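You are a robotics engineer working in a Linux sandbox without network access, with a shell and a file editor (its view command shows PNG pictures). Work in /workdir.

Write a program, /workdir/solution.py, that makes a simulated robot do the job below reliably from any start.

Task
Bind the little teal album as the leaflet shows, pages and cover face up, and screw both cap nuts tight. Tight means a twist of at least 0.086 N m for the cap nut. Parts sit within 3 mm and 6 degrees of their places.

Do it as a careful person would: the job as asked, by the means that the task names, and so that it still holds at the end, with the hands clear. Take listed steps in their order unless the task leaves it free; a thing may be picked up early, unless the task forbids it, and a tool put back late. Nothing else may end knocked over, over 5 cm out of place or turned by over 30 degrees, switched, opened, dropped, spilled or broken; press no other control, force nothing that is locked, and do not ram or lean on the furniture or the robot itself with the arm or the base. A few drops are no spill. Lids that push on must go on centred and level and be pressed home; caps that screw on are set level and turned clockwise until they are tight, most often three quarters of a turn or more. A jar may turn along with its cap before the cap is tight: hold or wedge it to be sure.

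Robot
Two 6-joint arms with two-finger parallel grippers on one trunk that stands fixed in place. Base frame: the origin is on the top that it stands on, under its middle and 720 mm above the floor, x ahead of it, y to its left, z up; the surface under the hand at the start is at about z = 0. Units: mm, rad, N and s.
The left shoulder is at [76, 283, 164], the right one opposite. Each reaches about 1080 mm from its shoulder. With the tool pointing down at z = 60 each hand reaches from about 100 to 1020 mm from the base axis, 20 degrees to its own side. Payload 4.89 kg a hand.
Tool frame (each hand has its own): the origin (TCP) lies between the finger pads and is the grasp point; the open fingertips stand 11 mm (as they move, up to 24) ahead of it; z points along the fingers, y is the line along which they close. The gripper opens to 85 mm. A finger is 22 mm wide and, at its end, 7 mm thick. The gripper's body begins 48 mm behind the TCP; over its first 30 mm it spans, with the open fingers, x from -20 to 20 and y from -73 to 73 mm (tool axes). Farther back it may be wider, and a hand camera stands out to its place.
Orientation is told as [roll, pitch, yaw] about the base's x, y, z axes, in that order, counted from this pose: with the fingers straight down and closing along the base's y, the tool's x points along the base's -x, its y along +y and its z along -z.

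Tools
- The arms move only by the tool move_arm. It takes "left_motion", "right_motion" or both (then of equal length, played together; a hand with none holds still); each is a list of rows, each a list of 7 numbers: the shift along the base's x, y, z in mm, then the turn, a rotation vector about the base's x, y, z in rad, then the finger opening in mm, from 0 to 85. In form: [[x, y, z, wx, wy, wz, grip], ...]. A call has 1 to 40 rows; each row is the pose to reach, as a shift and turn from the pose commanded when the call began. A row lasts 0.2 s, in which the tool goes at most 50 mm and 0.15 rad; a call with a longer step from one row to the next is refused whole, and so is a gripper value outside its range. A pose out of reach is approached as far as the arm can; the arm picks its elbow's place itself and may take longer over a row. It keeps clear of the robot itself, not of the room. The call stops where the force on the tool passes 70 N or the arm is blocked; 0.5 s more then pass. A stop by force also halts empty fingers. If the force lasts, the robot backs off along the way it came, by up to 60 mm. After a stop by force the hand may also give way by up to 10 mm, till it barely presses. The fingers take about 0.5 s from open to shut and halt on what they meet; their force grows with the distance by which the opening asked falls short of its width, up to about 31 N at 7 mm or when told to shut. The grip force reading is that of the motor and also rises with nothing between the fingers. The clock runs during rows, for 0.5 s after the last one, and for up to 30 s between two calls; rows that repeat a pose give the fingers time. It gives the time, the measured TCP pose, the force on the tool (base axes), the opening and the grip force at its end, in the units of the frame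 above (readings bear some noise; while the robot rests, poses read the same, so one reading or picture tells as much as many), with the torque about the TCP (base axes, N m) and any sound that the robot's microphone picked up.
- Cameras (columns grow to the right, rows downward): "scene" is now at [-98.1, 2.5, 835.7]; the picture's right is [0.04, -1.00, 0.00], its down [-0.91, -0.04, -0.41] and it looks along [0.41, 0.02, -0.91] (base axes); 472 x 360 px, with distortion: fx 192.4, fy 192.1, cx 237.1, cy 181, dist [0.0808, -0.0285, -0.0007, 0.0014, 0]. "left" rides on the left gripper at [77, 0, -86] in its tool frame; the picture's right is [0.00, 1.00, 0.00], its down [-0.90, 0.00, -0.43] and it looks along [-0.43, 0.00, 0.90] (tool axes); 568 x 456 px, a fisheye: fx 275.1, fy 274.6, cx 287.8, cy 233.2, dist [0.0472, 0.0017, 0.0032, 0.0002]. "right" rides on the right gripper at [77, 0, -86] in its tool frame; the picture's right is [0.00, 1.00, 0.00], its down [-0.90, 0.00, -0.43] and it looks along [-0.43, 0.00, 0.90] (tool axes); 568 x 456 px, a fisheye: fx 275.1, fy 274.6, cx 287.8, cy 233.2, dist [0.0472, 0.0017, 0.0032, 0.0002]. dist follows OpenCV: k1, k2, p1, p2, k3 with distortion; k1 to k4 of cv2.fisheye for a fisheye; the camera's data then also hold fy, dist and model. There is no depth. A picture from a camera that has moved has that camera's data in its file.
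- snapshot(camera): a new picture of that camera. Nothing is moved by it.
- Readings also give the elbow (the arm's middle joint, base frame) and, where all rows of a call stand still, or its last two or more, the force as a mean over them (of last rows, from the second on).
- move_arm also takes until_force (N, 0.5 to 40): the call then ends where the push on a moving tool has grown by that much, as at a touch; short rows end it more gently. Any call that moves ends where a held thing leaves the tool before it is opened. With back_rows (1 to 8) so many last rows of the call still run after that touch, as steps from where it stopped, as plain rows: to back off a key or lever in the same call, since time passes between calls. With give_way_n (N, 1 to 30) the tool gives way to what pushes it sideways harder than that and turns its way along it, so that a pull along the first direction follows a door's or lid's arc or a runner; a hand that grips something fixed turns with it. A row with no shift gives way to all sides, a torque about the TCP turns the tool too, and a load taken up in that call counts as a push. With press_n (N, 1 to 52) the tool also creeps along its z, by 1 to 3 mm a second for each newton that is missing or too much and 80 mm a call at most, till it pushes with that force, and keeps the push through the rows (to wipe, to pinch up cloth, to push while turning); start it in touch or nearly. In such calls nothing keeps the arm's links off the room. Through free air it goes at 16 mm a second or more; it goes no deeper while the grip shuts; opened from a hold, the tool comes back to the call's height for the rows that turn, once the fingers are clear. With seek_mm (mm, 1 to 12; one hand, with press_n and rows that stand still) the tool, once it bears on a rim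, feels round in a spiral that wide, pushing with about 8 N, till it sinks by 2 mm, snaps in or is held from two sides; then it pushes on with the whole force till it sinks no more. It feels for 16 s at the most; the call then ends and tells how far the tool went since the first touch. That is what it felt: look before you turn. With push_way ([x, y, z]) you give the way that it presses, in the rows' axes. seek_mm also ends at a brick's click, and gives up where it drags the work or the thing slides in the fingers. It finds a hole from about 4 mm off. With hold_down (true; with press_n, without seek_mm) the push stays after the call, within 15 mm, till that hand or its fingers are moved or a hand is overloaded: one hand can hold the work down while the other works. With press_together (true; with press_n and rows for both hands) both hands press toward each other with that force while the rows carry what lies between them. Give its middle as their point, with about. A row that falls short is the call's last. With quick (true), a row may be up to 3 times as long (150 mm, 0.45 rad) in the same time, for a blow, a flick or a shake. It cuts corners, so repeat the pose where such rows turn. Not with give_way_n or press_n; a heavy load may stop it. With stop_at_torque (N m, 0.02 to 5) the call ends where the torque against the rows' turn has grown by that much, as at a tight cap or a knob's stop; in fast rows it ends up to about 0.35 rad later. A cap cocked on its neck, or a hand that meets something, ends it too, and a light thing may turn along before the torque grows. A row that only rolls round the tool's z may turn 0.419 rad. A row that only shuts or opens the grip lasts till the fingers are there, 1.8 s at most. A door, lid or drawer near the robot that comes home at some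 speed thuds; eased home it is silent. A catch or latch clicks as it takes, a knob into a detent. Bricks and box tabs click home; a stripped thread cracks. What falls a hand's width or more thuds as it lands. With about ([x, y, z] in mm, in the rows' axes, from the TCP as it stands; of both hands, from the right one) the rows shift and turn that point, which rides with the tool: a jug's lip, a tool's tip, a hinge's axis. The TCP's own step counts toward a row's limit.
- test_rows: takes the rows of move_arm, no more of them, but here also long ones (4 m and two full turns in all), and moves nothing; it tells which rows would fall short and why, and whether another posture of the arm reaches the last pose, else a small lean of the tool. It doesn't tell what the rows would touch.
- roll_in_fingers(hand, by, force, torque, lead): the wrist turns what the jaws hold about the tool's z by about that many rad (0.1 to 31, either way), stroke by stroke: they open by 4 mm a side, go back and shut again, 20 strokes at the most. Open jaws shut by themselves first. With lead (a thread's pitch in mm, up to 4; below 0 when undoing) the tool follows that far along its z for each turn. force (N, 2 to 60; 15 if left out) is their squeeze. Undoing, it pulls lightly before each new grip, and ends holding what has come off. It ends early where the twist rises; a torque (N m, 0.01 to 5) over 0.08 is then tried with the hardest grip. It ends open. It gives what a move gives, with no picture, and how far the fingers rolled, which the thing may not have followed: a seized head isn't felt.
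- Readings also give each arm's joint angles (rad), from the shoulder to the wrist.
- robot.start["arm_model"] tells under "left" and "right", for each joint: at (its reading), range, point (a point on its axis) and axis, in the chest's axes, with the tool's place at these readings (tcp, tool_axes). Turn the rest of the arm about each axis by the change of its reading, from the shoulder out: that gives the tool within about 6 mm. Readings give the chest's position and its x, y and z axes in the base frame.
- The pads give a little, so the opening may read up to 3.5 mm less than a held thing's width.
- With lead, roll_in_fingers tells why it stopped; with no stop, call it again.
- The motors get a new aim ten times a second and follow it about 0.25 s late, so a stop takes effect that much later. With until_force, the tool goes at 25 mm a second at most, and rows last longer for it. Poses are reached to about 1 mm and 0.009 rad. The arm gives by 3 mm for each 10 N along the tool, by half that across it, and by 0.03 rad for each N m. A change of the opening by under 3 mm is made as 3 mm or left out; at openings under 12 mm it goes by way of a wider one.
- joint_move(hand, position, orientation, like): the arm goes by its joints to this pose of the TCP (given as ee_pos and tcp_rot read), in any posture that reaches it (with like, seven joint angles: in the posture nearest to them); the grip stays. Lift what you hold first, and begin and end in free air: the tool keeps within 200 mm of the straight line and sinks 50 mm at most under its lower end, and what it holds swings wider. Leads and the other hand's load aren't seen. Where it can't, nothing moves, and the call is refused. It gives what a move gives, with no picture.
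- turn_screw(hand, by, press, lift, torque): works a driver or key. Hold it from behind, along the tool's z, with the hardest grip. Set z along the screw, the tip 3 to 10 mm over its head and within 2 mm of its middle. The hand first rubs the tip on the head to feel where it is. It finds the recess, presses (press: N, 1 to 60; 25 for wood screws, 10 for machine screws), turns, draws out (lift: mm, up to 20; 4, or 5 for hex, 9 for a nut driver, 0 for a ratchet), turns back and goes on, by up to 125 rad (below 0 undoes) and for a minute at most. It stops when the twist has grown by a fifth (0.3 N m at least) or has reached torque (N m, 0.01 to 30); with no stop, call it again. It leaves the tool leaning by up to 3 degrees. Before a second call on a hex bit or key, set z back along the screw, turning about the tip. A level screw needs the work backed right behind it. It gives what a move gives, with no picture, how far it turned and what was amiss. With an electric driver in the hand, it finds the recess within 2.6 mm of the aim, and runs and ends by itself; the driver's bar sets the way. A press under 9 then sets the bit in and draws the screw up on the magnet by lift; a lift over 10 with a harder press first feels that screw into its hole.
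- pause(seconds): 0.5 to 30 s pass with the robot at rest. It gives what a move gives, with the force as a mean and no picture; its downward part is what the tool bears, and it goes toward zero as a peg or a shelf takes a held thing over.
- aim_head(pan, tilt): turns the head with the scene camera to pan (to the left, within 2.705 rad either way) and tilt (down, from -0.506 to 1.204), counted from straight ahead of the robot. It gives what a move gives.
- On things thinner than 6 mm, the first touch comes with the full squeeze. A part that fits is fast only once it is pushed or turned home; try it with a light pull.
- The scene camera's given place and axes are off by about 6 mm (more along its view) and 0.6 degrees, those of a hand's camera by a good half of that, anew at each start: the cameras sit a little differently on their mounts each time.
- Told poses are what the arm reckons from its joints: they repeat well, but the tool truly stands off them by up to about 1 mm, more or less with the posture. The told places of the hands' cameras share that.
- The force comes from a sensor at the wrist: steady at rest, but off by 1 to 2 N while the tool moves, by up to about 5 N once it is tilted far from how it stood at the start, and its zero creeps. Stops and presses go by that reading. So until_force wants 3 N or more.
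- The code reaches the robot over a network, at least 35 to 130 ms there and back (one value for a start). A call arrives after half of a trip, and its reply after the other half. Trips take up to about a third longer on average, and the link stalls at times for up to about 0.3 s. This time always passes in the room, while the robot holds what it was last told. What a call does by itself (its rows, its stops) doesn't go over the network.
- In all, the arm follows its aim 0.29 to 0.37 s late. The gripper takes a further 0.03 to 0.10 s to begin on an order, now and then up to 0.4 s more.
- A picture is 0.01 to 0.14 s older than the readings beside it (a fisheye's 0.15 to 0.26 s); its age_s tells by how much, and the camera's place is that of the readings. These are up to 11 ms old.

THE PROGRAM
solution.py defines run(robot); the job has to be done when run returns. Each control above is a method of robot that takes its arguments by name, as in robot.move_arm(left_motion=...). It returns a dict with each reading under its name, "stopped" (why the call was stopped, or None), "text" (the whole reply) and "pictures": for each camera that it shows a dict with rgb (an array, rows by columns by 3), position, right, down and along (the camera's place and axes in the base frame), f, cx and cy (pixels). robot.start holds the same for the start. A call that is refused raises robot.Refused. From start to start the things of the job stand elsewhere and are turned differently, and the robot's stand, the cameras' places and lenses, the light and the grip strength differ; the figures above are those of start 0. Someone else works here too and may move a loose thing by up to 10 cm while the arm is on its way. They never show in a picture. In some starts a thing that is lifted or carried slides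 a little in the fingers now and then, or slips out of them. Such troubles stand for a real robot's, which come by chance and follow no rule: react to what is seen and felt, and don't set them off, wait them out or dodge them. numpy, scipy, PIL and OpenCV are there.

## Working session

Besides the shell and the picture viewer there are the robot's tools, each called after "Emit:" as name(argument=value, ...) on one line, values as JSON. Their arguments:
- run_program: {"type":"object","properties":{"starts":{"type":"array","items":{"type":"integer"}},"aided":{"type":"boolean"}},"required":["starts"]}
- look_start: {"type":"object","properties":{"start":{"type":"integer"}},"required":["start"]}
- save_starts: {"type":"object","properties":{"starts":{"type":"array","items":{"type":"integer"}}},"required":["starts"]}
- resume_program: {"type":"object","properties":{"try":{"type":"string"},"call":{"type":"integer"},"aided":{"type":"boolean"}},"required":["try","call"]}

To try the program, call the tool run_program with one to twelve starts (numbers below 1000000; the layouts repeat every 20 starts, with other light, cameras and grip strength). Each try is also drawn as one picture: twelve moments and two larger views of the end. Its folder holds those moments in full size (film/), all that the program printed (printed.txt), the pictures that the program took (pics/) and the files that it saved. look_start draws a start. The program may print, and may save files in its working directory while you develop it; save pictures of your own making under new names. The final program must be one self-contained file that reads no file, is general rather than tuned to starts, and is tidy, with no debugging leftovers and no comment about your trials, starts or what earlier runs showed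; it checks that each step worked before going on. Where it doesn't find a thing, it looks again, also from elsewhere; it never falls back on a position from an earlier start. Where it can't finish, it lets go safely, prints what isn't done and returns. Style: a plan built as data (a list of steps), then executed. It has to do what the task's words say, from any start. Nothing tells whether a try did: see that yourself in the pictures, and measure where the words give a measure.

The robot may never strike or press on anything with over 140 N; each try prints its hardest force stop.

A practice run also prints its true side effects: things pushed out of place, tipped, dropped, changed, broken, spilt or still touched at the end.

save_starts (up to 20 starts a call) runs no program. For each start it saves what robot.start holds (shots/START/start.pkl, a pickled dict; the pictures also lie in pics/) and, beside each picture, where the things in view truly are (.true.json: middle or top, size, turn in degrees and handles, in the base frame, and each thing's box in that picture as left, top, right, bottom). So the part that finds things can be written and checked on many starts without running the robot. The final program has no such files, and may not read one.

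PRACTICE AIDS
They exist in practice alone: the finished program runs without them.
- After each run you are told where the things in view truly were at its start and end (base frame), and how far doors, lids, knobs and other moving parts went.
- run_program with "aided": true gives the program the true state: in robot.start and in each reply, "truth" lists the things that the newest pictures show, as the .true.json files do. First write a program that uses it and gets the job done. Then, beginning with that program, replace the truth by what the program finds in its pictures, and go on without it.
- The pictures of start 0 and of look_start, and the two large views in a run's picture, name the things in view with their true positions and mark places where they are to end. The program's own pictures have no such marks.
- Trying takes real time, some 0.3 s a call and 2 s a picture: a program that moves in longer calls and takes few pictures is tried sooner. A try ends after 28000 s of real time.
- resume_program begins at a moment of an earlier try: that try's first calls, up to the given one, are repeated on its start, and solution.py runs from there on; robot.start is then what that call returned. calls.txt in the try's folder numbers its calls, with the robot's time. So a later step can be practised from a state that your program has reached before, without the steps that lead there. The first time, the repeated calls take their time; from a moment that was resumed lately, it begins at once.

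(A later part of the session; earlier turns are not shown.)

```bash
cd /workdir; cat src/60_job.py
```

```text
# ---------------------------------------------------------------- the job

HIGH = 330.0
# Rounds of places (x, y to the hand's own side, z, yaw) from which to look over the table.
LOOKOUTS = [
    [(335, 390, 225, 0.0), (335, 220, 225, 0.0), (335, 50, 225, 0.0)],
    [(320, 470, 190, 1.2), (300, 300, 190, 2.2), (280, 140, 190, 2.2), (260, 0, 190, 0.6)],
    [(380, 560, 300, 0.0), (370, 330, 300, -0.8), (350, 110, 300, -0.8)],
]
SQUEEZE = 5.0
NUT_GRIP = 15.2    # the TCP over a held nut's top
TIGHT = 0.086      # N m
# The torques asked in successive rolls: the later ones are for pads that slip before they reach the first.
TORQUES = [1.6 * TIGHT] * 5 + [1.45 * TIGHT, 1.3 * TIGHT, 1.2 * TIGHT]
TRIES = 20
# Where a leaf may have got to, from its seat: against the posts, on one of them, or hanging on both.
ASTRAY = [(level((0, y, 0), heading), LOOSE) for y, heading in ((-11, 0), (-6, 0.15), (-6, -0.15))] + [
    (frame((0, 0, rise), turn((0, pitch, 0))), THREADED)
    for rise, pitch in ((5, 0), (4, 0.06), (4, -0.06), (10, 0), (8, 0.12), (8, -0.12), (15, 0))]
# The tool's pitches for tipping a nut over: at taking it, and at letting it go on its side or its foot.
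TAKING_PITCH, TIPPED_PITCHES = -0.62, (0.95, 0.75)


def held_squarely(nut):
    """Whether a nut sits upright in the middle of the pads; its pose is in the tool frame."""
    return tilt_of(nut.pose) < 0.05 and abs(nut.middle[0]) < 2.5 and abs(nut.middle[2] - NUT_GRIP) < 2.5


class Job:
    def __init__(self, robot, wanted):
        self.robot, self.wanted = robot, wanted
        self.hands = [Hand(robot, "left"), Hand(robot, "right")]
        self.bench = self.busy = None
        self.pushed = []    # the shifts by which parts were pushed since the last good grip

    # ------------------------------------------------------------ moving about

    def use(self, hand):
        """Only one hand at a time is over the board; the other waits at its own side."""
        if self.busy not in (None, hand):
            self.park(self.busy)
        self.busy = hand
        return hand

    def hand_for(self, spot):
        if self.busy and abs(spot[1]) < 60:
            return self.busy
        return self.hands[0 if spot[1] > 0 else 1]

    def park(self, hand):
        rest = tool_pose((400, 400 * hand.side, HIGH), 0)
        if self.bench and hand.aim[2, 3] < 200:
            self.travel(hand, rest)
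        else:
            hand.move(at_height(hand.aim, HIGH), rest)
        self.busy = None

    def route(self, hand, goal, *onward):
        """A way to the goal, and on from there, that the arm can follow; None if there is none."""
        return next((way for way in self.bench.routes(hand, goal) if hand.can_follow([*way, *onward])), None)

    def travel(self, hand, goal, *onward, grip=None):
        way = self.route(hand, goal, *onward)
        if way is None:
            raise Mishap(f"the {hand.name} hand finds no clear way")
        hand.move(*way, grip=grip, step=30.0 if hand.load else 45.0)

    def look_at(self, hand, spot, yaw, height=85.0):
        """A view of the spot from the nearest place over it that the hand can take."""
        shifts = sorted(grid(np.arange(-125, 126, 25), np.arange(-125, 126, 25), [height]), key=np.linalg.norm)
        for shift, turned in itertools.product(shifts, (0, np.pi)):
            pose = tool_pose(spot + shift, yaw + turned)
            way = self.bench.allows(hand, pose, 85.0, 4.0) and self.route(hand, pose)
            if way:
                hand.move(*way, grip=85.0, step=45.0)
                return hand.look()
        raise Mishap(f"the {hand.name} hand cannot get over a part")

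    def look_round(self, hand, lookouts):
        self.use(hand)
        views = []
        for x, y, z, yaw in lookouts:
            pose = tool_pose((x, y * hand.side, z), yaw * hand.side)
            if self.bench is None:
                hand.move(at_height(pose, max(z, hand.aim[2, 3])), pose)
            elif self.bench.allows(hand, pose, 85.0, 4.0):
                self.travel(hand, pose, grip=85.0)
            views.append(hand.look())
        return views

    # ------------------------------------------------------------ the survey

    def survey(self):
        """Find the album, calibrate both cameras on it, then find all the rest."""
        for hand in self.hands:
            self.park(hand)
            hand.outlook = hand.look()
        views = []
        for lookouts in LOOKOUTS:
            for hand in self.hands:
                views += self.look_round(hand, lookouts)
                hand.eye.learn_grey([view for view in views if view.eye is hand.eye])
            covers = [cover for cover in find(BACK, views) if cover.score > 0.65]
            if covers:
                break
        else:
            raise Mishap("the back cover is not to be seen")
        guess = level((*covers[0].middle[:2], BOARD.thickness + BACK.thickness), heading_of(covers[0].pose))
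        for hand in self.hands[::-1]:
            self.calibrate(self.use(hand), guess, [view for view in views if view.eye is hand.eye])
        board = fit_outline(BOARD, self.busy.jig @ frame((0, -JIG_Y, -BACK.thickness)), views, freedom=LYING).pose
        leaflet = find_leaflet(board, views)
        note("board", desc(board), "leaflet", leaflet is not None and desc(leaflet))  #DEV
        if leaflet is None:
            raise Mishap("the leaflet is not to be seen")
        self.bench = Bench(board, leaflet, self.wanted)
        self.bench.refresh(views)

    def calibrate(self, hand, guess, far_views):
        """Measure the back cover and the camera's mounting together, from both ends and by touch."""
        views, heading = [], heading_of(guess)
        for height, turned, ahead in ((130, np.pi, 40), (52, np.pi, 10), (130, 0, 40), (52, 0, 10)):
            pose = tool_pose(guess[:3, 3] + UP * height, heading + turned) @ frame((-ahead, 0, 0))
            hand.move(at_height(pose, max(pose[2, 3], hand.aim[2, 3])), pose, grip=85.0)
            views.append(hand.look())
        hand.reconcile()
        fit = fit_outline(BACK, guess, views, (20, 14, 9, 6, 4), (10, 10, 1, FIXED, FIXED, 0.1), eye=hand.eye)
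        if fit.support < 0.55:
            raise Mishap(f"the {hand.name} camera does not make out the back cover")
        over = tool_pose(placed(fit.pose, (0, -8, tip_reach(14))), heading)
        hand.move(shifted(over, UP * 30), shifted(over, UP * 6), grip=14.0)
        touched = hand.feel(shifted(over, UP * -5))
        top = hand.pose[2, 3] - tip_reach(hand.opening)
        hand.move(shifted(over, UP * 50))
        if not touched or abs(top - fit.pose[2, 3]) > 3:
            raise Mishap("the back cover is not felt where it is seen")
        fit = fit_outline(BACK, at_height(fit.pose, top), views + far_views, (4, 3, 2, 2), LYING, eye=hand.eye)
        hand.jig = fit_outline(BACK, fit.pose, views, (2, 2), LYING).pose
        note("jig", hand.name, desc(hand.jig), round(fit.support, 2), hand.eye.error[:3, 3])  #DEV

    def board_motion(self, hands):
        """How the board has moved, as these waiting hands see it; also gives their new views."""
        before = fit_outline(BOARD, self.bench.board, [hand.outlook for hand in hands], freedom=LYING)
        views = [hand.look() for hand in hands]
        after = fit_outline(BOARD, before.pose, views, (80, 60, 40, 25, 14, 8, 5, 3, 2), ADRIFT)
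        note("board watch", [hand.name for hand in hands], desc(inverse(before.pose) @ after.pose), round(before.support, 2), round(after.support, 2), after.sides[:4])  #DEV
        return (after.pose @ inverse(before.pose) if after.support > 0.6 * before.support else None), views

    def board_stays(self):
        """Whether the board lies where it did; if not, it is measured anew from both ends."""
        busy, jig = self.busy, self.bench.jig
        motion, _ = self.board_motion([hand for hand in self.hands if hand is not busy])
        if motion is not None and np.linalg.norm((motion @ jig - jig)[:3, 3]) < 3.5:
            return True
        self.withdraw()
        self.busy = busy
        motion, views = self.board_motion(self.hands)
        if motion is None:
            raise Mishap("the board is not clearly seen")
        self.bench.follow(motion)
        for hand, view in zip(self.hands, views):
            hand.jig, hand.outlook, hand.unsure = motion @ hand.jig, view, True
        return False

    def doubt_album(self):
        for hand in self.hands:
            hand.unsure = True

    def check_album(self, hand):
        """Measure the album anew from both ends, unless it is covered: by its top leaf, and within
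        the play of that leaf's holes by the posts. A leaf that has come off is wanted again."""
        tips, layers = placed(hand.jig, POST_TIPS), self.bench.layers()[:-3:-1]
        views = [self.look_at(hand, tips.mean(0), heading_of(hand.jig) + turned, 45) for turned in (0, np.pi)]
        top, *under = (measured(part.kind, hand.jig @ part.pose, views, (14, 9, 6, 4, 3, 2), LYING) for part in layers)
        note("album", hand.name, top.kind.name, desc(top.pose), [round(part.score, 2) for part in (top, *under)])  #DEV
        if top.score < PLAUSIBLE and any(part.score > 0.75 for part in under):
            self.bench.unbind()
            raise Mishap(f"the {top.kind.name} has come off the posts")
        if top.score > CERTAIN:
            holes = placed(top.pose @ inverse(layers[0].pose), POST_TIPS)
            fits = [fit_outline(POST, frame(hole), views, (5, 3, 2, 2), LYING) for hole in holes]
            note("posts", (holes - tips)[:, :2].ravel(), np.array([fit.pose[:2, 3] for fit in fits]).ravel() - tips[:, :2].ravel(), [round(fit.support, 2) for fit in fits])  #DEV
            if min(fit.support for fit in fits) > 0.55:
                tips = [fit.pose[:3, 3] for fit in fits]
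            first, second = holes + np.clip(tips - holes, -HOLE_PLAY, HOLE_PLAY)
            spine = level((first + second) / 2, np.arctan2(*(second - first)[1::-1]))
            hand.jig, hand.unsure = spine @ frame((0, -POST_Y, -POST_HEIGHT)), False

    def carry_to_album(self, hand, place):
        """Bring the held part to this pose in the back cover's frame, wherever that is by then."""
        self.travel(hand, hand.jig @ place @ inverse(hand.load.pose))
        if not self.board_stays():
            self.travel(hand, hand.jig @ place @ inverse(hand.load.pose))
        self.check_load(hand)

    # ------------------------------------------------------------ picking up and laying down

    def locate(self, kind):
        """The loose part of that kind to deal with first; looks round if any is missing."""
        bench = self.bench
        for lookouts in LOOKOUTS:
            for hand in sorted(self.hands, key=lambda hand: hand is not self.busy):
                if len(bench.lying(kind)) < bench.wanted[kind]:
                    bench.refresh(self.look_round(hand, lookouts))
        if not bench.lying(kind):
            raise Mishap(f"no {kind.name} is to be seen")
        for part in bench.on_album():
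            if part.kind is kind:
                return part
            self.lay_down(self.take(part))

        def trouble(part):
            grasp = best_grasp(bench, self.hand_for(part.middle), part)
            return 5 * len(bench.lying_on(part)) + (grasp.cost if grasp else 20) + part.failures
        return min(bench.lying(kind), key=trouble)

    def inspect(self, hand, part):
        """Measure the part from close by: narrow parts from the side too."""
        grasp = best_grasp(self.bench, hand, part)
        yaw = yaw_and_lean(grasp.tool)[0] if grasp else heading_of(part.pose)
        views, side = [], np.copysign(np.pi / 2, -part.pose[:3, 2] @ turn(UP * yaw)[:, 1])
        for turned in (side, 0) if part.kind.width < 30 else (0,):
            views.append(self.look_at(hand, part.middle, yaw + turned))
            self.bench.refresh(views[-1:])
            if part not in self.bench.loose:
                raise Mishap(f"the {part.kind.name} is no longer where it was")
        now = self.bench.settled(sighted(part.kind, part.pose, views, (6, 4, 3, 2, 2)), views)
        note("inspect", part.kind.name, desc(now.pose), round(now.score, 2), "TIPPED" * now.tipped)  #DEV
        if now.score < PLAUSIBLE:
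            self.bench.loose.remove(part)
            raise Mishap(f"the {part.kind.name} is not clearly seen")
        part.pose, part.tipped = now.pose, now.tipped
        return views

    def take(self, part, aside=()):
        """Pick the part up, first setting aside what is in the way. Gives the hand."""
        bench = self.bench
        hand = self.use(self.hand_for(part.middle))
        views = self.inspect(hand, part)
        grasp = self.choose_grasp(hand, part)
        others = [other for other in bench.loose if other is not part and other not in aside]
        in_the_way = [other for other in bench.lying_on(part) if other in others]
        if not grasp:
            in_the_way += [other for other in others
                           if other.box().distance(part.middle) < 100 and best_grasp(bench, hand, part, [other])
                           and not best_grasp(bench, hand, part)]
        if in_the_way:
            note("in the way", in_the_way[0].kind.name)  #DEV
            self.lay_down(self.take(in_the_way[0], (*aside, part)), away_from=part)
            return self.take(part, (*aside, in_the_way[0]))
        poor = grasp and grasp.cost > 2.9 and not on_edge(part)
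        awkward = not grasp or part.failures % 4 == 3 or (poor and (part.failures or len(self.pushed) < 2))
        if awkward and not bench.on_posts(part) and self.push_clear(hand, part):
            raise Mishap(f"the {part.kind.name} had to be pushed clear first")
        if not grasp:
            raise Mishap(f"there is no room to grasp the {part.kind.name}")
        note("grasp", desc(grasp.tool), "open", grasp.opening, "grounded", grasp.grounded, "cost", round(grasp.cost, 2))  #DEV
        self.travel(hand, *grasp.approach(), grip=grasp.opening)
        hand.move(advanced(grasp.tool, -28))
        view = hand.look()
        now = sighted(part.kind, part.pose, [view], (5, 3, 2))
        note("last look", desc(now.pose), round(now.score, 2))  #DEV
        part.failures += 1
        if now.score < PLAUSIBLE or np.linalg.norm(view.project(now.middle) - view.project(part.middle)) > 9:
            bench.refresh([view])
            raise Mishap(f"the {part.kind.name} has moved")
        if not part.tipped:
            pose = bench.settled(measured(part.kind, part.pose, views + [view], (3, 2)), views + [view]).pose
            grasp.tool, part.pose = pose @ inverse(part.pose) @ grasp.tool, pose
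        self.grip(hand, part, grasp)
        return hand

    def choose_grasp(self, hand, part):
        """The best grasp that the arm can reach; after failures, another one."""
        skipped = 12 * (part.failures // 2 % 3)
        options = itertools.chain(*(itertools.islice(grasps(self.bench, hand, part), *span)
< truncated lines 277-403 >
..."
        if kind is NUT:
            return [self.nut_on_post(hand, x) for x in self.bench.free_posts()]
        leaf = self.leaf_on_posts(hand, kind)
        # A strip that hangs edgeways on the posts' tips hardly shows, so it is felt for.
        if leaf is None and kind is SPACER and not self.press_spine(hand, self.bench.height):
            leaf = self.leaf_on_posts(hand, kind)
        return [leaf]

    # ------------------------------------------------------------ threading the leaves

    def seat(self, hand, kind):
        """Where the next leaf belongs."""
        return hand.jig @ frame((0, POST_Y - kind.hole_y, self.bench.height + kind.thickness))

    def stack(self, leaves):
        """Thread the last of these leaves, and before it any other that has come off again."""
        for kind in leaves[len(self.bench.bound):]:
            self.thread(kind)

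    def thread(self, kind):
        """Put the next leaf over both posts."""
        part = self.locate(kind)
        hand = self.use(self.hand_for(part.middle))
        if hand.unsure:
            self.check_album(hand)
        if self.bench.on_posts(part) and part.failures != 1:
            self.bench.loose.remove(part)
        else:
            hides_album = hand.unsure and part in self.bench.on_album()
            hand = self.take(part)
            if hides_album:
                raise Mishap(f"the {kind.name} had to be taken off the album first")
            load = hand.load
            if load.score < PLAUSIBLE or overhang(kind, load.pose) > MOST_OVERHANG or tilt_of(load.pose) > 0.6 \
                    or hand.opening < kind.width - 5 or abs(load.middle[0]) > 42:
                raise Mishap(f"the {kind.name} sits askew in the fingers")
            self.lower_onto_posts(hand)
            self.let_go(hand, 8.0)
        self.press_home(hand, kind)

    def lower_onto_posts(self, hand):
        load = hand.load
        seats = [self.seat(hand, load.kind) @ frame(axes=turn(UP * angle))
                 for angle in ((0, np.pi) if load.kind is SPACER else (0,))]
        seat = min(seats, key=lambda seat: abs(hand.wrist_angle(seat @ inverse(load.pose))[0]))
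        tips = hand.jig[2, 3] + POST_HEIGHT
        over = at_height(inverse(hand.jig) @ seat, POST_HEIGHT + load.kind.thickness + 2.5)
        self.carry_to_album(hand, shifted(over, UP * (DROOP + 12)))
        for dx, dy in ((0, 0), (0, 0), (0.7, 0), (-0.7, 0), (0, 0.7), (0, -0.7)):
            self.line_up(hand, hand.jig @ over @ frame((dx, dy, 0)))
            if overhang(load.kind, load.pose) > MOST_OVERHANG + 1:
                raise Mishap(f"the {load.kind.name} has slid in the fingers")
            floor = hand.jig[2, 3] + self.bench.crest + 0.8
            hand.feel(shifted(hand.aim, UP * (floor - hand.hull(hand.pose)[:, 2].min())))
            part = Part(load.kind, self.check_load(hand))
            note("lowered", desc(part.pose), "holes", placed(inverse(hand.jig), part.holes()).ravel())  #DEV
            if load.score > PLAUSIBLE and part.holes()[:, 2].max() - load.kind.thickness < tips - 2.5:
                return
            hand.move(shifted(hand.aim, UP * (tips + 8 - part.box().corners()[:, 2].min())), step=6.0)
        self.doubt_album()
        raise Mishap(f"the {load.kind.name} does not go over the posts")

    def line_up(self, hand, goal):
        """Bring the held part to this pose, as the camera sees it."""
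        load, nudge = hand.load, np.zeros(3)
        for _ in range(5):
            tool = shifted(goal @ inverse(load.pose), nudge)
            hand.move(shifted(tool, UP * 4), tool, step=4.0)
            before, part = load.pose, Part(load.kind, self.check_load(hand))
            if load.score < PLAUSIBLE:
                raise Mishap(f"the {load.kind.name} is not clearly seen in the fingers")
            wanted = Part(load.kind, goal)
            misses = (wanted.middle - part.middle)[None] if load.kind is NUT else wanted.holes() - part.holes()
            note("line up", misses.ravel(), "nudge", nudge)  #DEV
            if np.linalg.norm(misses[:, :2], axis=1).max() < 0.5 and np.abs(misses[:, 2]).max() < 1.5:
                return
            if np.linalg.norm(before[:3, 3] - load.pose[:3, 3]) < 0.8:
                nudge += 0.6 * np.clip(misses.mean(0), -1, 1) * (1, 1, 0)

    def leaf_on_posts(self, hand, kind):
        """The next leaf as it lies or hangs on the posts; None if it is not there. One that lies
        against the posts can look much the same, so that is tried as well."""
        seat, along = self.seat(hand, kind), np.copysign(np.pi / 2, yaw_and_lean(hand.aim)[0])
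        views = [self.look_at(hand, seat[:3, 3], yaw, 55) for yaw in (along, 0.0)]
        part = measured(kind, seat, views, (3, 2, 2), THREADED)
        for offset, freedom in ASTRAY:
            if part.score < 0.75:
                other = measured(kind, seat @ offset, views, (6, 4, 3, 2), freedom)
                part = other if other.score > part.score + 0.1 else part
        note("on posts?", desc(part.pose), round(part.score, 2), "rise", placed(inverse(seat), part.holes())[:, 2])  #DEV
        return part if part.score > SURE and self.bench.on_posts(part) and part.middle[2] > seat[2, 3] - 2 else None

    def press_home(self, hand, kind):
        """See that the leaf lies down on the stack; while it hangs on the posts, press and rub it."""
        seat, felt_down = self.seat(hand, kind), False
        for _ in range(5):
            part = self.leaf_on_posts(hand, kind)
            if part is None:
                self.bench.refresh([self.look_at(hand, seat[:3, 3], np.pi / 2, 120)])
                raise Mishap(f"the {kind.name} did not stay on the posts")
            rise = placed(inverse(seat), part.holes())[:, 2]
            if part.score > CERTAIN and np.abs(rise).max() < (2.6 if felt_down else 1.3):
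                return self.bench.bind(part)
            felt_down = self.press_spine(hand, self.bench.height + kind.thickness)
        part.failures = 1
        self.bench.loose.append(part)
        raise Mishap(f"the {kind.name} does not lie down on the stack")

    def press_spine(self, hand, height):
        """Press between the posts. True if the stack is felt at this height; anything higher is rubbed down."""
        press = tool_pose(placed(hand.jig, (0, POST_Y, height + tip_reach(0))), heading_of(hand.jig))
        self.travel(hand, shifted(press, UP * (POST_HEIGHT + 12 - height)), grip=0.0)
        hand.feel(shifted(press, UP * -3), force=6.0)
        if abs(hand.pose[2, 3] - press[2, 3]) < 1.0:
            return True
        hand.wipe(*4 * ring(8), *2 * ring(8), *1.2 * ring(8), np.zeros(3))
        return False

    # ------------------------------------------------------------ the cap nuts

    def screw(self):
        """Set a cap nut on a free post, unless one stands there already, and turn it tight."""
        bench = self.bench
        nut = next((nut for nut in bench.lying(NUT) if bench.on_posts(nut)), None)
        if nut:
            hand = self.use(self.busy or self.hand_for(nut.middle))
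        else:
            nut = self.locate(NUT)
            hand = self.take(nut)
            if nut.tipped:
                self.stand_up(hand, nut.tipped)
                raise Mishap("the cap nut had to be stood upright first")
            if not held_squarely(hand.load) or not bench.stands_level(nut):
                raise Mishap("the cap nut has to be stood level first")
            nut = self.set_on_post(hand, np.array([bench.free_posts()[0], POST_Y, POST_HEIGHT]))
        self.tighten(hand, nut)

    def stand_up(self, hand, quarters):
        """Set the held nut down where the hand has room to swing, and tip it over so many times."""
        bench, obstacles = self.bench, [self.bench.leaflet, *self.bench.obstacles()]
        for place in bench.free_places(hand, NUT, hand.aim):
            tool = shifted(place @ inverse(hand.load.pose), UP * 10)
            sweep = swing(place, 0.0, TAKING_PITCH) + swing(place, TAKING_PITCH, TIPPED_PITCHES[0])
            hull = np.vstack([hand.hull(shifted(pose, UP * -12), NUT.width + 8) for pose in sweep])
            wrists = np.array([placed(pose, UP * -WRIST_BEHIND) for pose in sweep])
            if all(hand.reaches(pose, 4.0) for pose in sweep) and bench.leaflet.distance(wrists).min() > 200 \
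                    and all(box.distance(hull).min() > 3 for box in obstacles) and self.route(hand, tool, *sweep):
                break
        else:
            raise Mishap("there is no room to turn the cap nut over")
        note("stand up", quarters, desc(place))  #DEV
        self.travel(hand, tool, *sweep)
        hand.feel(shifted(tool, UP * -14))
        self.let_go(hand, 8.0)
        bench.loose.append(Part(NUT, place))
        pitch = 0.0
        for tipped in TIPPED_PITCHES[-quarters:]:
            for onward, opening in ((TAKING_PITCH, NUT.width - SQUEEZE), (tipped, NUT.width + 8)):
                hand.move(*swing(place, pitch, onward))
                hand.feel(shifted(hand.aim, UP * -11))
                hand.set_grip(opening)
                note("quarter", hand.opening, hand.reading("finger_force"))  #DEV
                pitch = onward
        hand.move(*swing(place, pitch, 0.0))

    def set_on_post(self, hand, place):
        """Lower the held nut till the post is inside it. Gives the nut as it stands there."""
        tip = placed(hand.jig, place)
        axes = hand.upright_over(tip)[:3, :3] @ hand.load.pose[:3, :3]
        self.carry_to_album(hand, inverse(hand.jig) @ frame(tip + UP * (NUT.thickness + 26), axes))
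        post = fit_outline(POST, hand.jig @ frame(place), [hand.look()], (8, 5, 3, 2, 2), LYING)
        note("post", post.pose[:3, 3] - tip, round(post.support, 2))  #DEV
        tip = post.pose[:3, 3] if post.support > 0.6 else placed(hand.jig, place)
        over = frame(tip + UP * (NUT.thickness + 2.0), axes)
        for dx, dy in ((0, 0), (0, 0), (1.2, 0), (-1.2, 0), (0, 1.2), (0, -1.2)):
            self.line_up(hand, shifted(over, (dx, dy, 0)))
            if not held_squarely(hand.load):
                raise Mishap("the cap nut has slid in the fingers")
            # The thread's catching may be felt before the nut is right down, so feel twice.
            lowest = shifted(hand.aim, UP * -9)
            touched = all(hand.feel(lowest, force=4.0, step=0.7) for _ in range(2))
            nut = Part(NUT, self.check_load(hand))
            foot = min(nut.middle[2], hand.pose[2, 3] - NUT_GRIP) - NUT.thickness
            note("nut bottom over tip", nut.middle[2] - NUT.thickness - tip[2], foot - tip[2], (nut.middle - over[:3, 3])[:2])  #DEV
            if touched and foot < tip[2] - 1.7:
                self.bench.loose.append(nut)
                return nut
            hand.move(shifted(hand.aim, UP * 4), step=4.0)
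        raise Mishap("the cap nut does not go over the post")

    def nut_on_post(self, hand, post_x):
        """The nut that stands or sits on that post; None if there is none."""
        tip = placed(hand.jig, (post_x, POST_Y, POST_HEIGHT))
        views = [self.look_at(hand, tip, yaw, 50) for yaw in (np.pi / 2, 0.0)]
        tops = (hand.jig[2, 3] + self.bench.height + NUT.thickness, tip[2] + NUT.thickness - 3.5)
        nut = max((measured(NUT, frame((*tip[:2], top)), views) for top in tops), key=lambda nut: nut.score)
        note("nut", desc(nut.pose), round(nut.score, 2), "over its seat", round(nut.middle[2] - tops[0], 2))  #DEV
        return nut if nut.score > PLAUSIBLE and self.bench.on_posts(nut) else None

    def tighten(self, hand, nut):
        """Turn the nut down the post till it has twice withstood the torque; then see that it is down."""
        post_x = np.copysign(HOLE_X, placed(inverse(hand.jig), nut.middle)[0])
        post = hand.jig @ frame((post_x, POST_Y, self.bench.height))
        seated, withstood = post[2, 3] + NUT.thickness, 0
        if hand.load and abs(hand.load.middle[0]) > 1.2:
            hand.set_grip(NUT.width + 8)
            hand.load = None
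        for torque in TORQUES:
            if not hand.load:
                tool = hand.upright_over(at_height(post, nut.middle[2] + NUT_GRIP)[:3, 3])
                if np.linalg.norm((hand.aim - tool)[:3, 3]) > 8:
                    self.travel(hand, shifted(tool, UP * 20), grip=NUT.width + 8)
                hand.settle(tool)
            angle, borne = hand.roll(6.0 if withstood else 14.0, torque)
            nut.pose = at_height(nut.pose, max(seated, nut.middle[2] - THREAD_PITCH * angle / (2 * np.pi)))
            withstood += borne > 1.15 * TIGHT
            if withstood > 1 and borne > 1.15 * TIGHT:
                break
        hand.move(advanced(hand.aim, -22), step=8.0)
        seen = self.nut_on_post(hand, post_x)
        if seen is None:
            self.bench.loose.remove(nut)
            raise Mishap("the cap nut did not stay on its post")
        nut.pose = seen.pose
        if withstood < 2 or seen.middle[2] > seated + 3.0:
            raise Mishap("the cap nut does not come tight")
        self.bench.loose.remove(nut)
        self.bench.bind(seen)

    # ------------------------------------------------------------ finishing

    def withdraw(self):
        if self.busy:
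            self.park(self.busy)

    def release(self):
        """Set whatever is still held straight down."""
        for hand in self.hands:
            if hand.holding:
                self.use(hand).feel(shifted(hand.aim, -UP * hand.hull(hand.aim)[:, 2].min()), force=4.0, step=4.0)
                self.let_go(hand, 8.0)

    def persist(self, step, arguments):
        """Carry out a step, beginning it anew after a mishap. Gives None, or the last mishap."""
        for attempt in range(TRIES):
            try:
                if attempt:
                    self.tidy_hand()
                return step(self, *arguments)
            except (Mishap, self.robot.Refused, ValueError) as mishap:
                note("MISHAP", mishap)  #DEV
                reason = str(mishap)
                print(f"Setback: {reason}")
        return reason


LEAVES = [YELLOW, SPACER, PINK, SPACER, CREAM, FRONT]

PLAN = [
    ("find the album and its parts", Job.survey, ()),
    *[(f"thread the {kind.name} onto the posts", Job.stack, (LEAVES[:count],)) for count, kind in enumerate(LEAVES, 1)],
    ("screw the first cap nut tight", Job.screw, ()),
    ("screw the second cap nut tight", Job.screw, ()),
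    ("take the hands away", Job.withdraw, ()),
]


def run(robot):
    job = Job(robot, LEAVES + [NUT, NUT])
    for index, (name, step, arguments) in enumerate(PLAN):
        note("=====", name)  #DEV
        reason = job.persist(step, arguments)
        if reason:
            for way_out in (Job.tidy_hand, Job.release, Job.withdraw):
                job.persist(way_out, ())
            print(f"Stopped: {reason}. Not done:", "; ".join(name for name, _, _ in PLAN[index:-1]))
            return
    print("The album is bound.")
```

```bash
cd /workdir; cat > /tmp/w.py <<'E'
import sys,glob,cv2,numpy as np
r='/workdir/runs/'+sys.argv[1]
ims=[]
for a in sys.argv[2:]:
    f=glob.glob(r+'/pics/'+a+'*.png')[0]
    im=cv2.resize(cv2.imread(f),(568,456))
    cv2.putText(im,f.split('/')[-1],(3,18),0,0.55,(0,0,255),2)
    ims.append(im)
while len(ims)%3: ims.append(ims[0]*0)
cv2.imwrite('/workdir/a.png',np.vstack([np.hstack(ims[i:i+3]) for i in range(0,len(ims),3)]))
E
python3 /tmp/w.py 053_start126 000_scene 016 018 065 071 078 082 085 090; ls runs/053_start126/pics | grep png | tr '\n' ' '
```

```text
000_left.png 000_right.png 000_scene.png 002_left.png 005_right.png 007_left.png 009_left.png 012_left.png 016_right.png 018_right.png 021_right.png 024_right.png 026_right.png 030_right.png 032_right.png 040_left.png 043_left.png 047_left.png 049_left.png 060_right.png 065_right.png 071_right.png 075_left.png 078_right.png 082_right.png 085_right.png 090_right.png 105_right.png 106_left.png 110_right.png 115_right.png 118_right.png 123_right.png 129_right.png 130_left.png 143_right.png 147_right.png 151_right.png 156_right.png 163_right.png 166_left.png 169_right.png 172_right.png 176_right.png 179_right.png 182_right.png 185_right.png 190_left.png 193_left.png 196_left.png 201_right.png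 216_right.png 217_left.png 220_right.png 224_right.png 227_right.png 233_right.png 239_right.png 240_left.png 252_right.png 257_right.png 260_right.png 265_right.png 270_right.png 273_left.png 274_right.png 277_right.png 279_right.png 284_right.png 287_right.png 290_right.png 291_left.png 296_right.png 300_right.png 305_right.png 317_right.png 318_left.png 322_right.png 327_right.png 330_right.png 333_right.png 336_right.png 337_left.png 341_right.png 346_right.png 349_right.png 352_right.png 355_right.png 356_left.png 360_right.png 364_right.png 367_right.png 371_right.png 374_right.png 375_left.png 379_right.png 383_right.png 386_right.png 390_right.png 393_right.png 394_left.png 398_right.png 402_right.png 405_right.png 408_right.png 411_right.png 412_left.png 417_right.png 421_right.png 424_right.png 427_right.png 430_right.png 431_left.png 435_right.png 440_right.png 443_right.png 446_right.png 449_right.png 450_left.png 454_right.png 458_right.png 461_right.png 464_right.png 468_right.png 469_left.png 473_right.png 477_right.png 480_right.png 483_right.png 486_right.png 487_left.png 491_right.png 496_right.png 499_right.png 502_right.png 505_right.png 506_left.png 510_right.png 514_right.png 517_right.png 520_right.png 523_right.png 524_left.png 529_right.png 533_right.png 536_right.png 539_right.png 542_right.png 543_left.png 
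```

View /workdir/a.png

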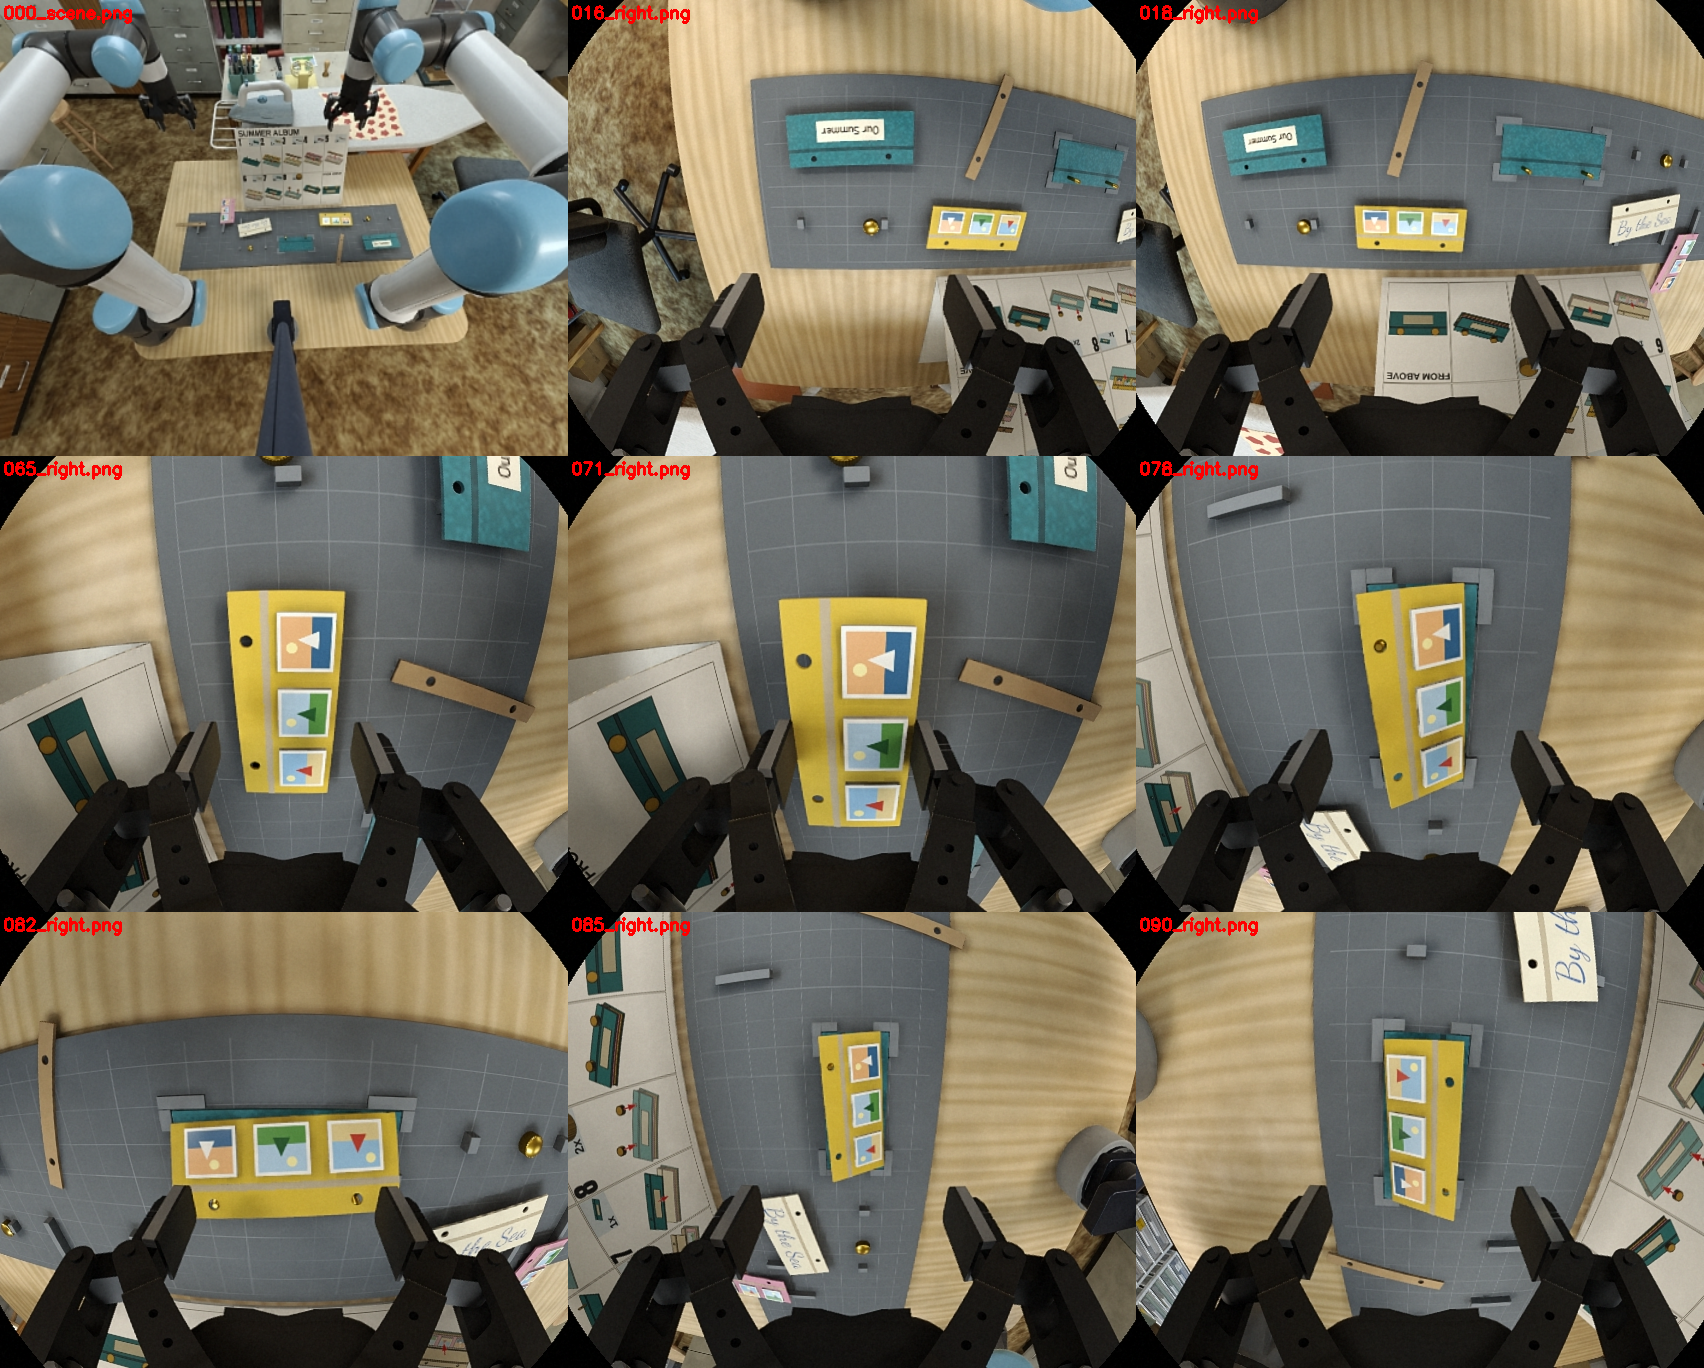

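```bash
cd /workdir; python3 /tmp/w.py 053_start126 110 123 147 163 169 176 185 201 220 227 239 252
```

```text
(no output)
```

View /workdir/a.png

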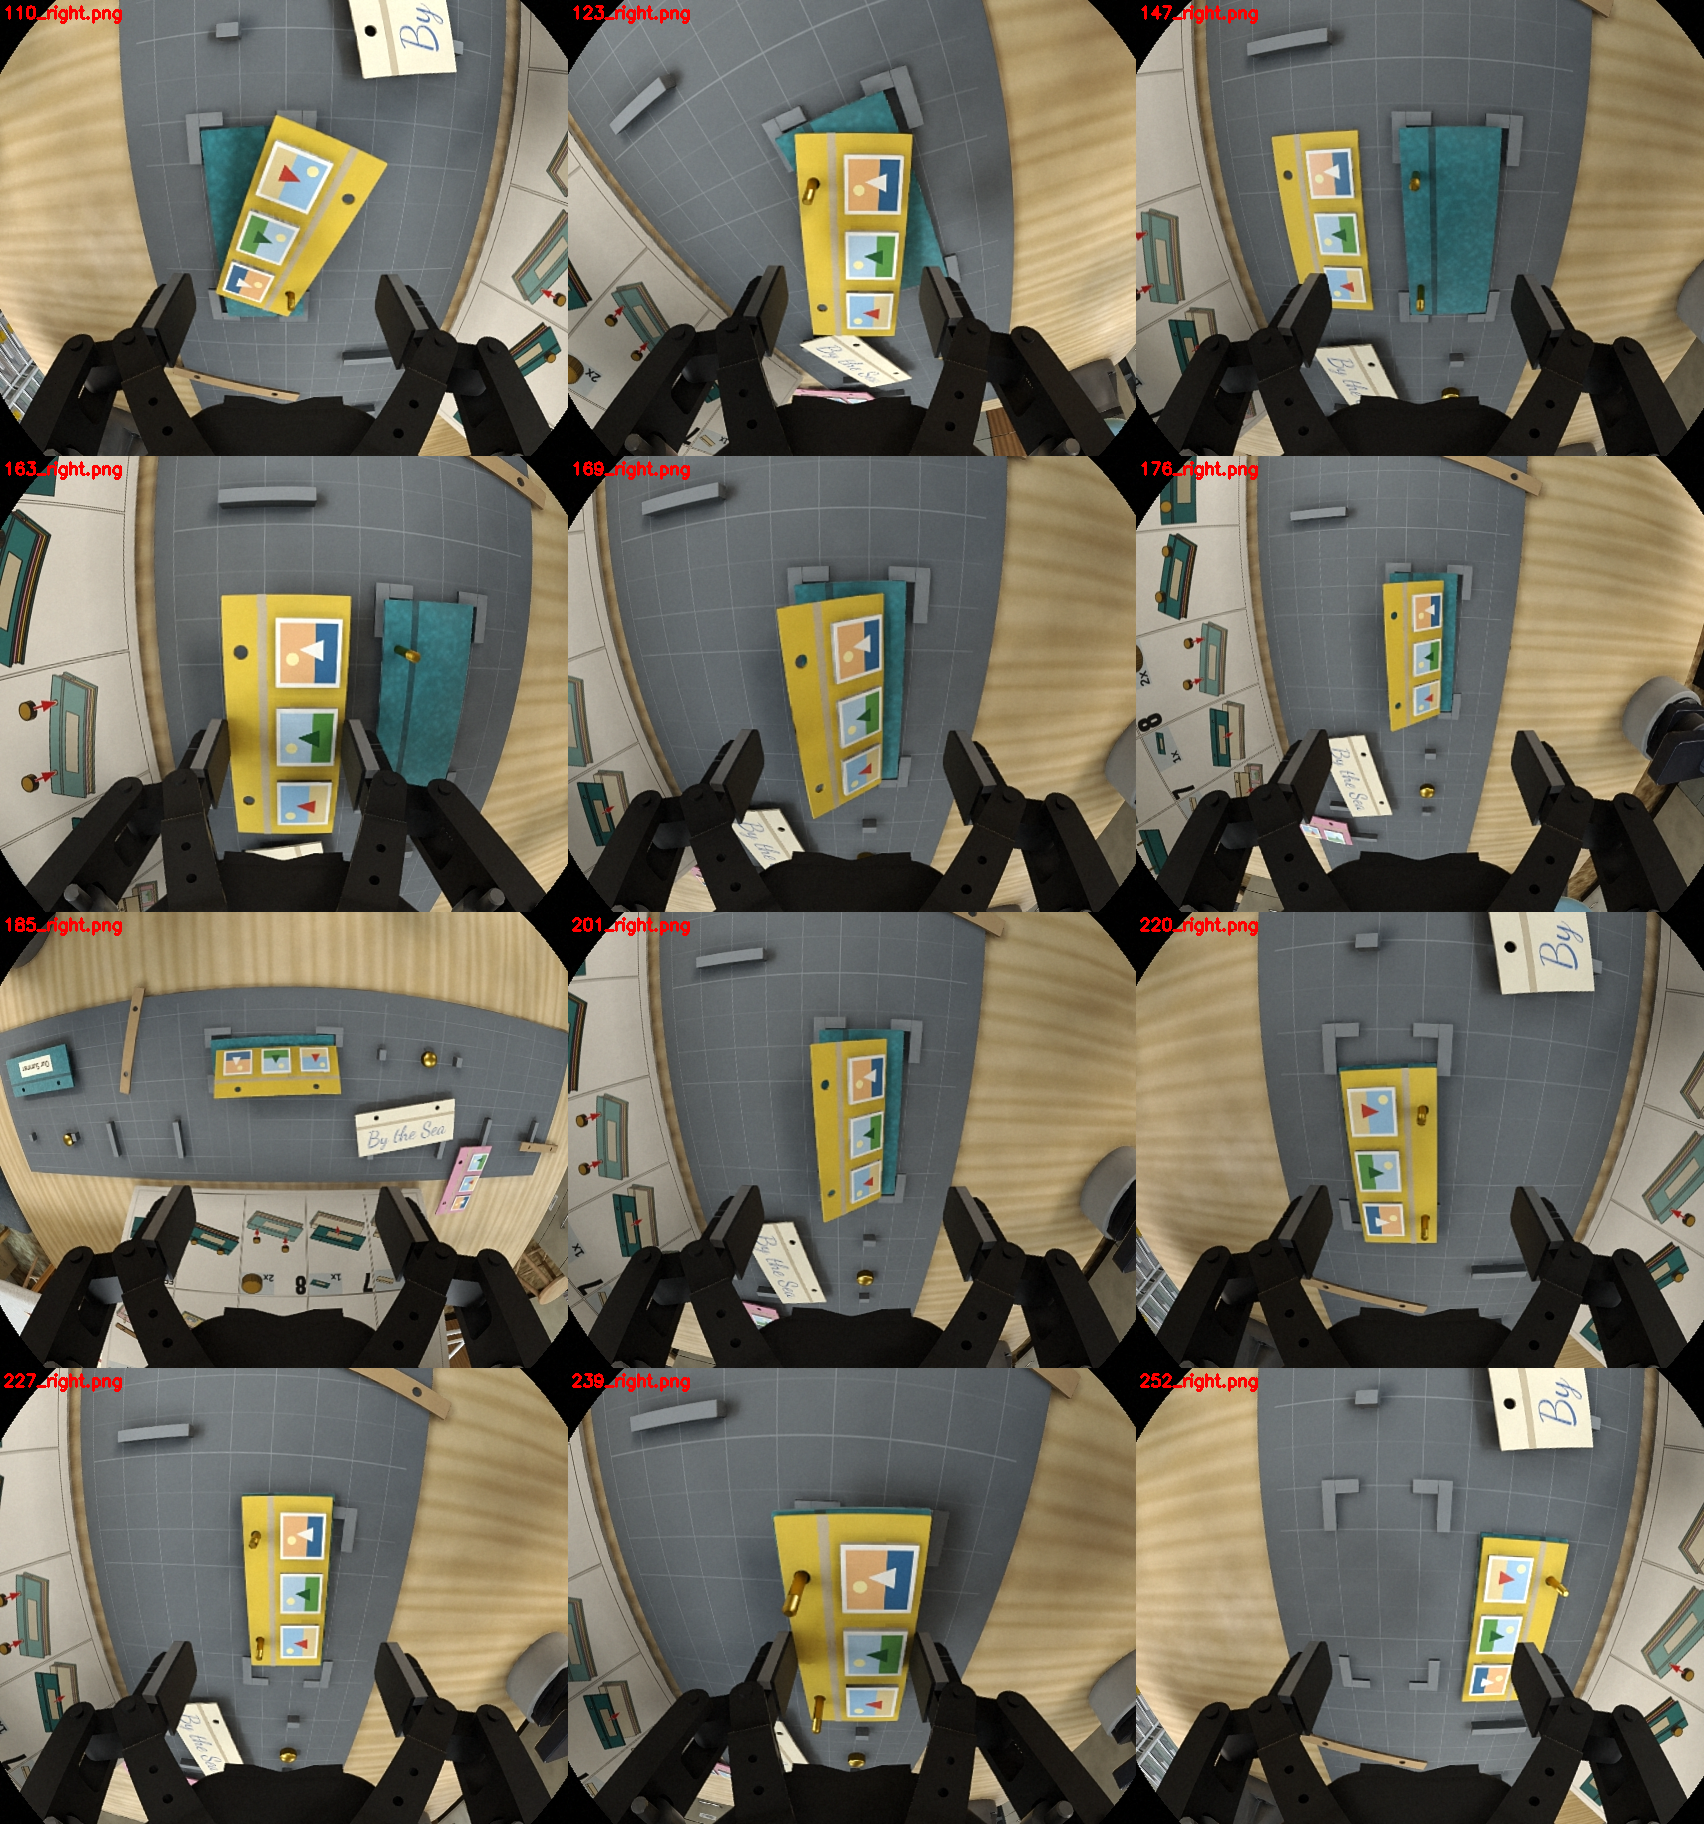

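```bash
cd /workdir; sed -n 270,410p src/60_job.py
```

```text
        self.grip(hand, part, grasp)
        return hand

    def choose_grasp(self, hand, part):
        """The best grasp that the arm can reach; after failures, another one."""
        skipped = 12 * (part.failures // 2 % 3)
        options = itertools.chain(*(itertools.islice(grasps(self.bench, hand, part), *span)
                                    for span in ((skipped, 120), (skipped,))))
        return next((grasp for grasp in options if self.route(hand, *grasp.approach())), None)

    def push_clear(self, hand, part):
        """Push a part that cannot be grasped to a better place; False if there is no way to."""
        for tool, shift in itertools.islice(pushes(self.bench, hand, part, self.pushed), 120):
            way = [shifted(tool, offset) for offset in (UP * 35, UP * -2, shift, shift + UP * 35)]
            if self.route(hand, *way):
                note("push", part.kind.name, desc(tool), "by", shift)  #DEV
                self.travel(hand, *way, grip=0.0)
                if not hand.feel(shifted(tool, UP * 4), step=4.0) and not hand.feel(shifted(tool, UP * -2.6)):
                    hand.move(shifted(tool, UP * 0.3), step=4.0)    # there is no floor here: keep over what lies ahead
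                blocked = hand.feel(shifted(hand.aim, shift), force=5.0, step=4.0)
                back = shifted(hand.aim, -3 * unit(shift))
                hand.move(back, shifted(back, UP * 35), step=8.0)
                self.pushed += [shift] * (3 if blocked else 1)
                self.doubt_album()    # the board may have slid along
                self.bench.loose.remove(part)
                self.bench.refresh([self.look_at(hand, part.middle + shift / 2, yaw_and_lean(tool)[0], 120)])
                return True
        return False

    def grip(self, hand, part, grasp):
        """Lower the fingers round the part, shut them, lift, and see how it sits in them."""
        kind = part.kind
        lunge = tip_reach(kind.width) - tip_reach(grasp.opening)    # the tips go forward as they shut
        touched = hand.feel(advanced(grasp.tool, -4), step=2.5) \
            or hand.feel(advanced(grasp.tool, lunge + 2.5 if grasp.grounded else 0), step=0.8)
        short = placed(inverse(hand.pose), grasp.tool[:3, 3])[2]
        if touched and short > 2.0:
            raise Mishap(f"the fingers met something above the {kind.name}")
        back = lunge - 0.4 if touched and lunge > 0.8 else 0.0
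        sunk = self.bench.depth_in_stack(placed(advanced(hand.pose, -back), finger_points(kind.width)))
        note("sunk", round(sunk, 2)) if sunk else None  #DEV
        back += sunk if sunk > 1.0 else 0.0    # or the fingers would take hold of the album as well
        if back:
            hand.move(advanced(hand.aim, -back))
        hand.set_grip(0.0 if on_edge(part) else kind.width - SQUEEZE)
        held = inverse(hand.pose) @ (level(part.middle, yaw_and_lean(hand.pose)[0]) if kind is NUT else part.pose)
        hand.load = Part(kind, shifted(held, (0, -held[1, 3], 0)))
        note("gripped", "opening", hand.opening, "force", hand.reading("finger_force"), hand.reading("force"), "short", round(short, 2))  #DEV
        if not hand.holding or hand.opening > kind.width + 2 or hand.reading("finger_force") < 9:
            hand.load = None
            raise Mishap(f"the fingers did not take hold of the {kind.name}")
        self.bench.loose.remove(part)
        self.pushed.clear()
        hand.load.failures = part.failures
        hand.move(shifted(hand.aim, UP * 30), step=6.0)
        self.check_load(hand)

    def check_load(self, hand):
        """Measure the held part in the fingers. Gives its pose in the base frame."""
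        load = hand.load
        if not hand.holding:
            raise Mishap(f"the {load.kind.name} slipped out of the fingers")
        view = hand.look()
        best = in_fingers(Part(load.kind, view.tool @ load.pose), view)
        load.score = best.score
        note("in hand", desc(inverse(view.tool @ frame(axes=FINGERS_DOWN)) @ best.pose), round(best.score, 2), "was", desc(frame(axes=FINGERS_DOWN) @ load.pose), "opening", hand.opening)  #DEV
        if best.score > PLAUSIBLE:
            load.pose = inverse(view.tool) @ best.pose
        return view.tool @ load.pose

    def lay_down(self, hand, away_from=None):
        """Lay the held part flat on a free place of the board."""
        bench, load = self.bench, hand.load
        roll = np.arctan2(-load.pose[1, 2], -load.pose[2, 2]) if load.kind is SPACER else 0.0
        upright = hand.opening < 8 or abs(roll) > 0.6
        held = frame(load.pose[:3, 3], turn((0.6, 0, 0)) @ FINGERS_DOWN) if upright else load.pose
        for place in bench.free_places(hand, load.kind, hand.aim):
            tool = place @ inverse(held)
            tool = shifted(tool, UP * (bench.board[2, 3] - hand.hull(tool)[:, 2].min()))
            far_enough = away_from is None or away_from.box().distance(place[:3, 3]) > 50
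            if far_enough and bench.allows(hand, tool, spare=4.0) and self.route(hand, shifted(tool, UP * 30), tool):
                break
        else:
            raise Mishap(f"there is no free place for the {load.kind.name}")
        note("lay down", load.kind.name, desc(place), "on edge", upright)  #DEV
        self.travel(hand, shifted(tool, UP * 30), tool)
        if not hand.feel(shifted(tool, UP * 6), force=4.0, step=3.0):
            hand.feel(shifted(tool, UP * -3))
        if upright:
            hand.move(shifted(hand.aim, UP * 5))
        self.let_go(hand, 14.0)
        bench.loose.append(Part(load.kind, place, failures=max(0, load.failures - 1)))
        if upright:
            self.topple(hand, place)

    def topple(self, hand, place):
        """Sweep the shut fingers across a strip's place, just above it, in case it stands on its edge."""
        over = tool_pose(placed(place, UP * (4 + tip_reach(0))), yaw_and_lean(hand.aim)[0])
        start, end = (over @ frame((0, y, 0)) for y in (-19, 10))
        self.travel(hand, shifted(start, UP * 20), grip=0.0)
        hand.feel(start, step=3.0) or hand.feel(end, step=3.0)
        hand.move(shifted(hand.aim, UP * 25), step=8.0)

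    def let_go(self, hand, spare):
        hand.set_grip(hand.load.kind.width + spare)
        hand.load = None
        hand.move(advanced(hand.aim, -22), step=8.0)

    def tidy_hand(self):
        """After a mishap: free the hand, and look for anything that it has lost."""
        hand, bench = self.busy, self.bench
        if bench is None or hand is None:
            return
        spot, yaw = at_height(hand.aim, PLAN_HEIGHT)[:3, 3], yaw_and_lean(hand.aim)[0]
        at_album = np.linalg.norm(spot - bench.jig[:3, 3]) < 110
        if not hand.holding and hand.hull(hand.aim)[:, 2].min() < CLEAR_HEIGHT - 5:
            if at_album and not hand.load:
                self.doubt_album()
            hand.set_grip(min(85.0, hand.opening + 10))
            hand.move(advanced(hand.aim, -25), step=8.0)
        self.board_stays()
        if hand.holding:
            self.lay_down(hand)
        elif hand.load:
            kind, failures, hand.load = hand.load.kind, hand.load.failures, None
            if at_album:
                bench.loose += filter(None, self.caught_on_posts(hand, kind))
            known = list(bench.loose)
            bench.refresh([self.look_at(hand, spot, yaw, 150)])
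            for part in bench.lying(kind):
                part.failures = part.failures if part in known else failures

    def caught_on_posts(self, hand, kind):
        """What is seen on the posts of a part that was lost over them; None where nothing is."""
        if kind is NUT:
            return [self.nut_on_post(hand, x) for x in self.bench.free_posts()]
        leaf = self.leaf_on_posts(hand, kind)
        # A strip that hangs edgeways on the posts' tips hardly shows, so it is felt for.
        if leaf is None and kind is SPACER and not self.press_spine(hand, self.bench.height):
            leaf = self.leaf_on_posts(hand, kind)
        return [leaf]
```

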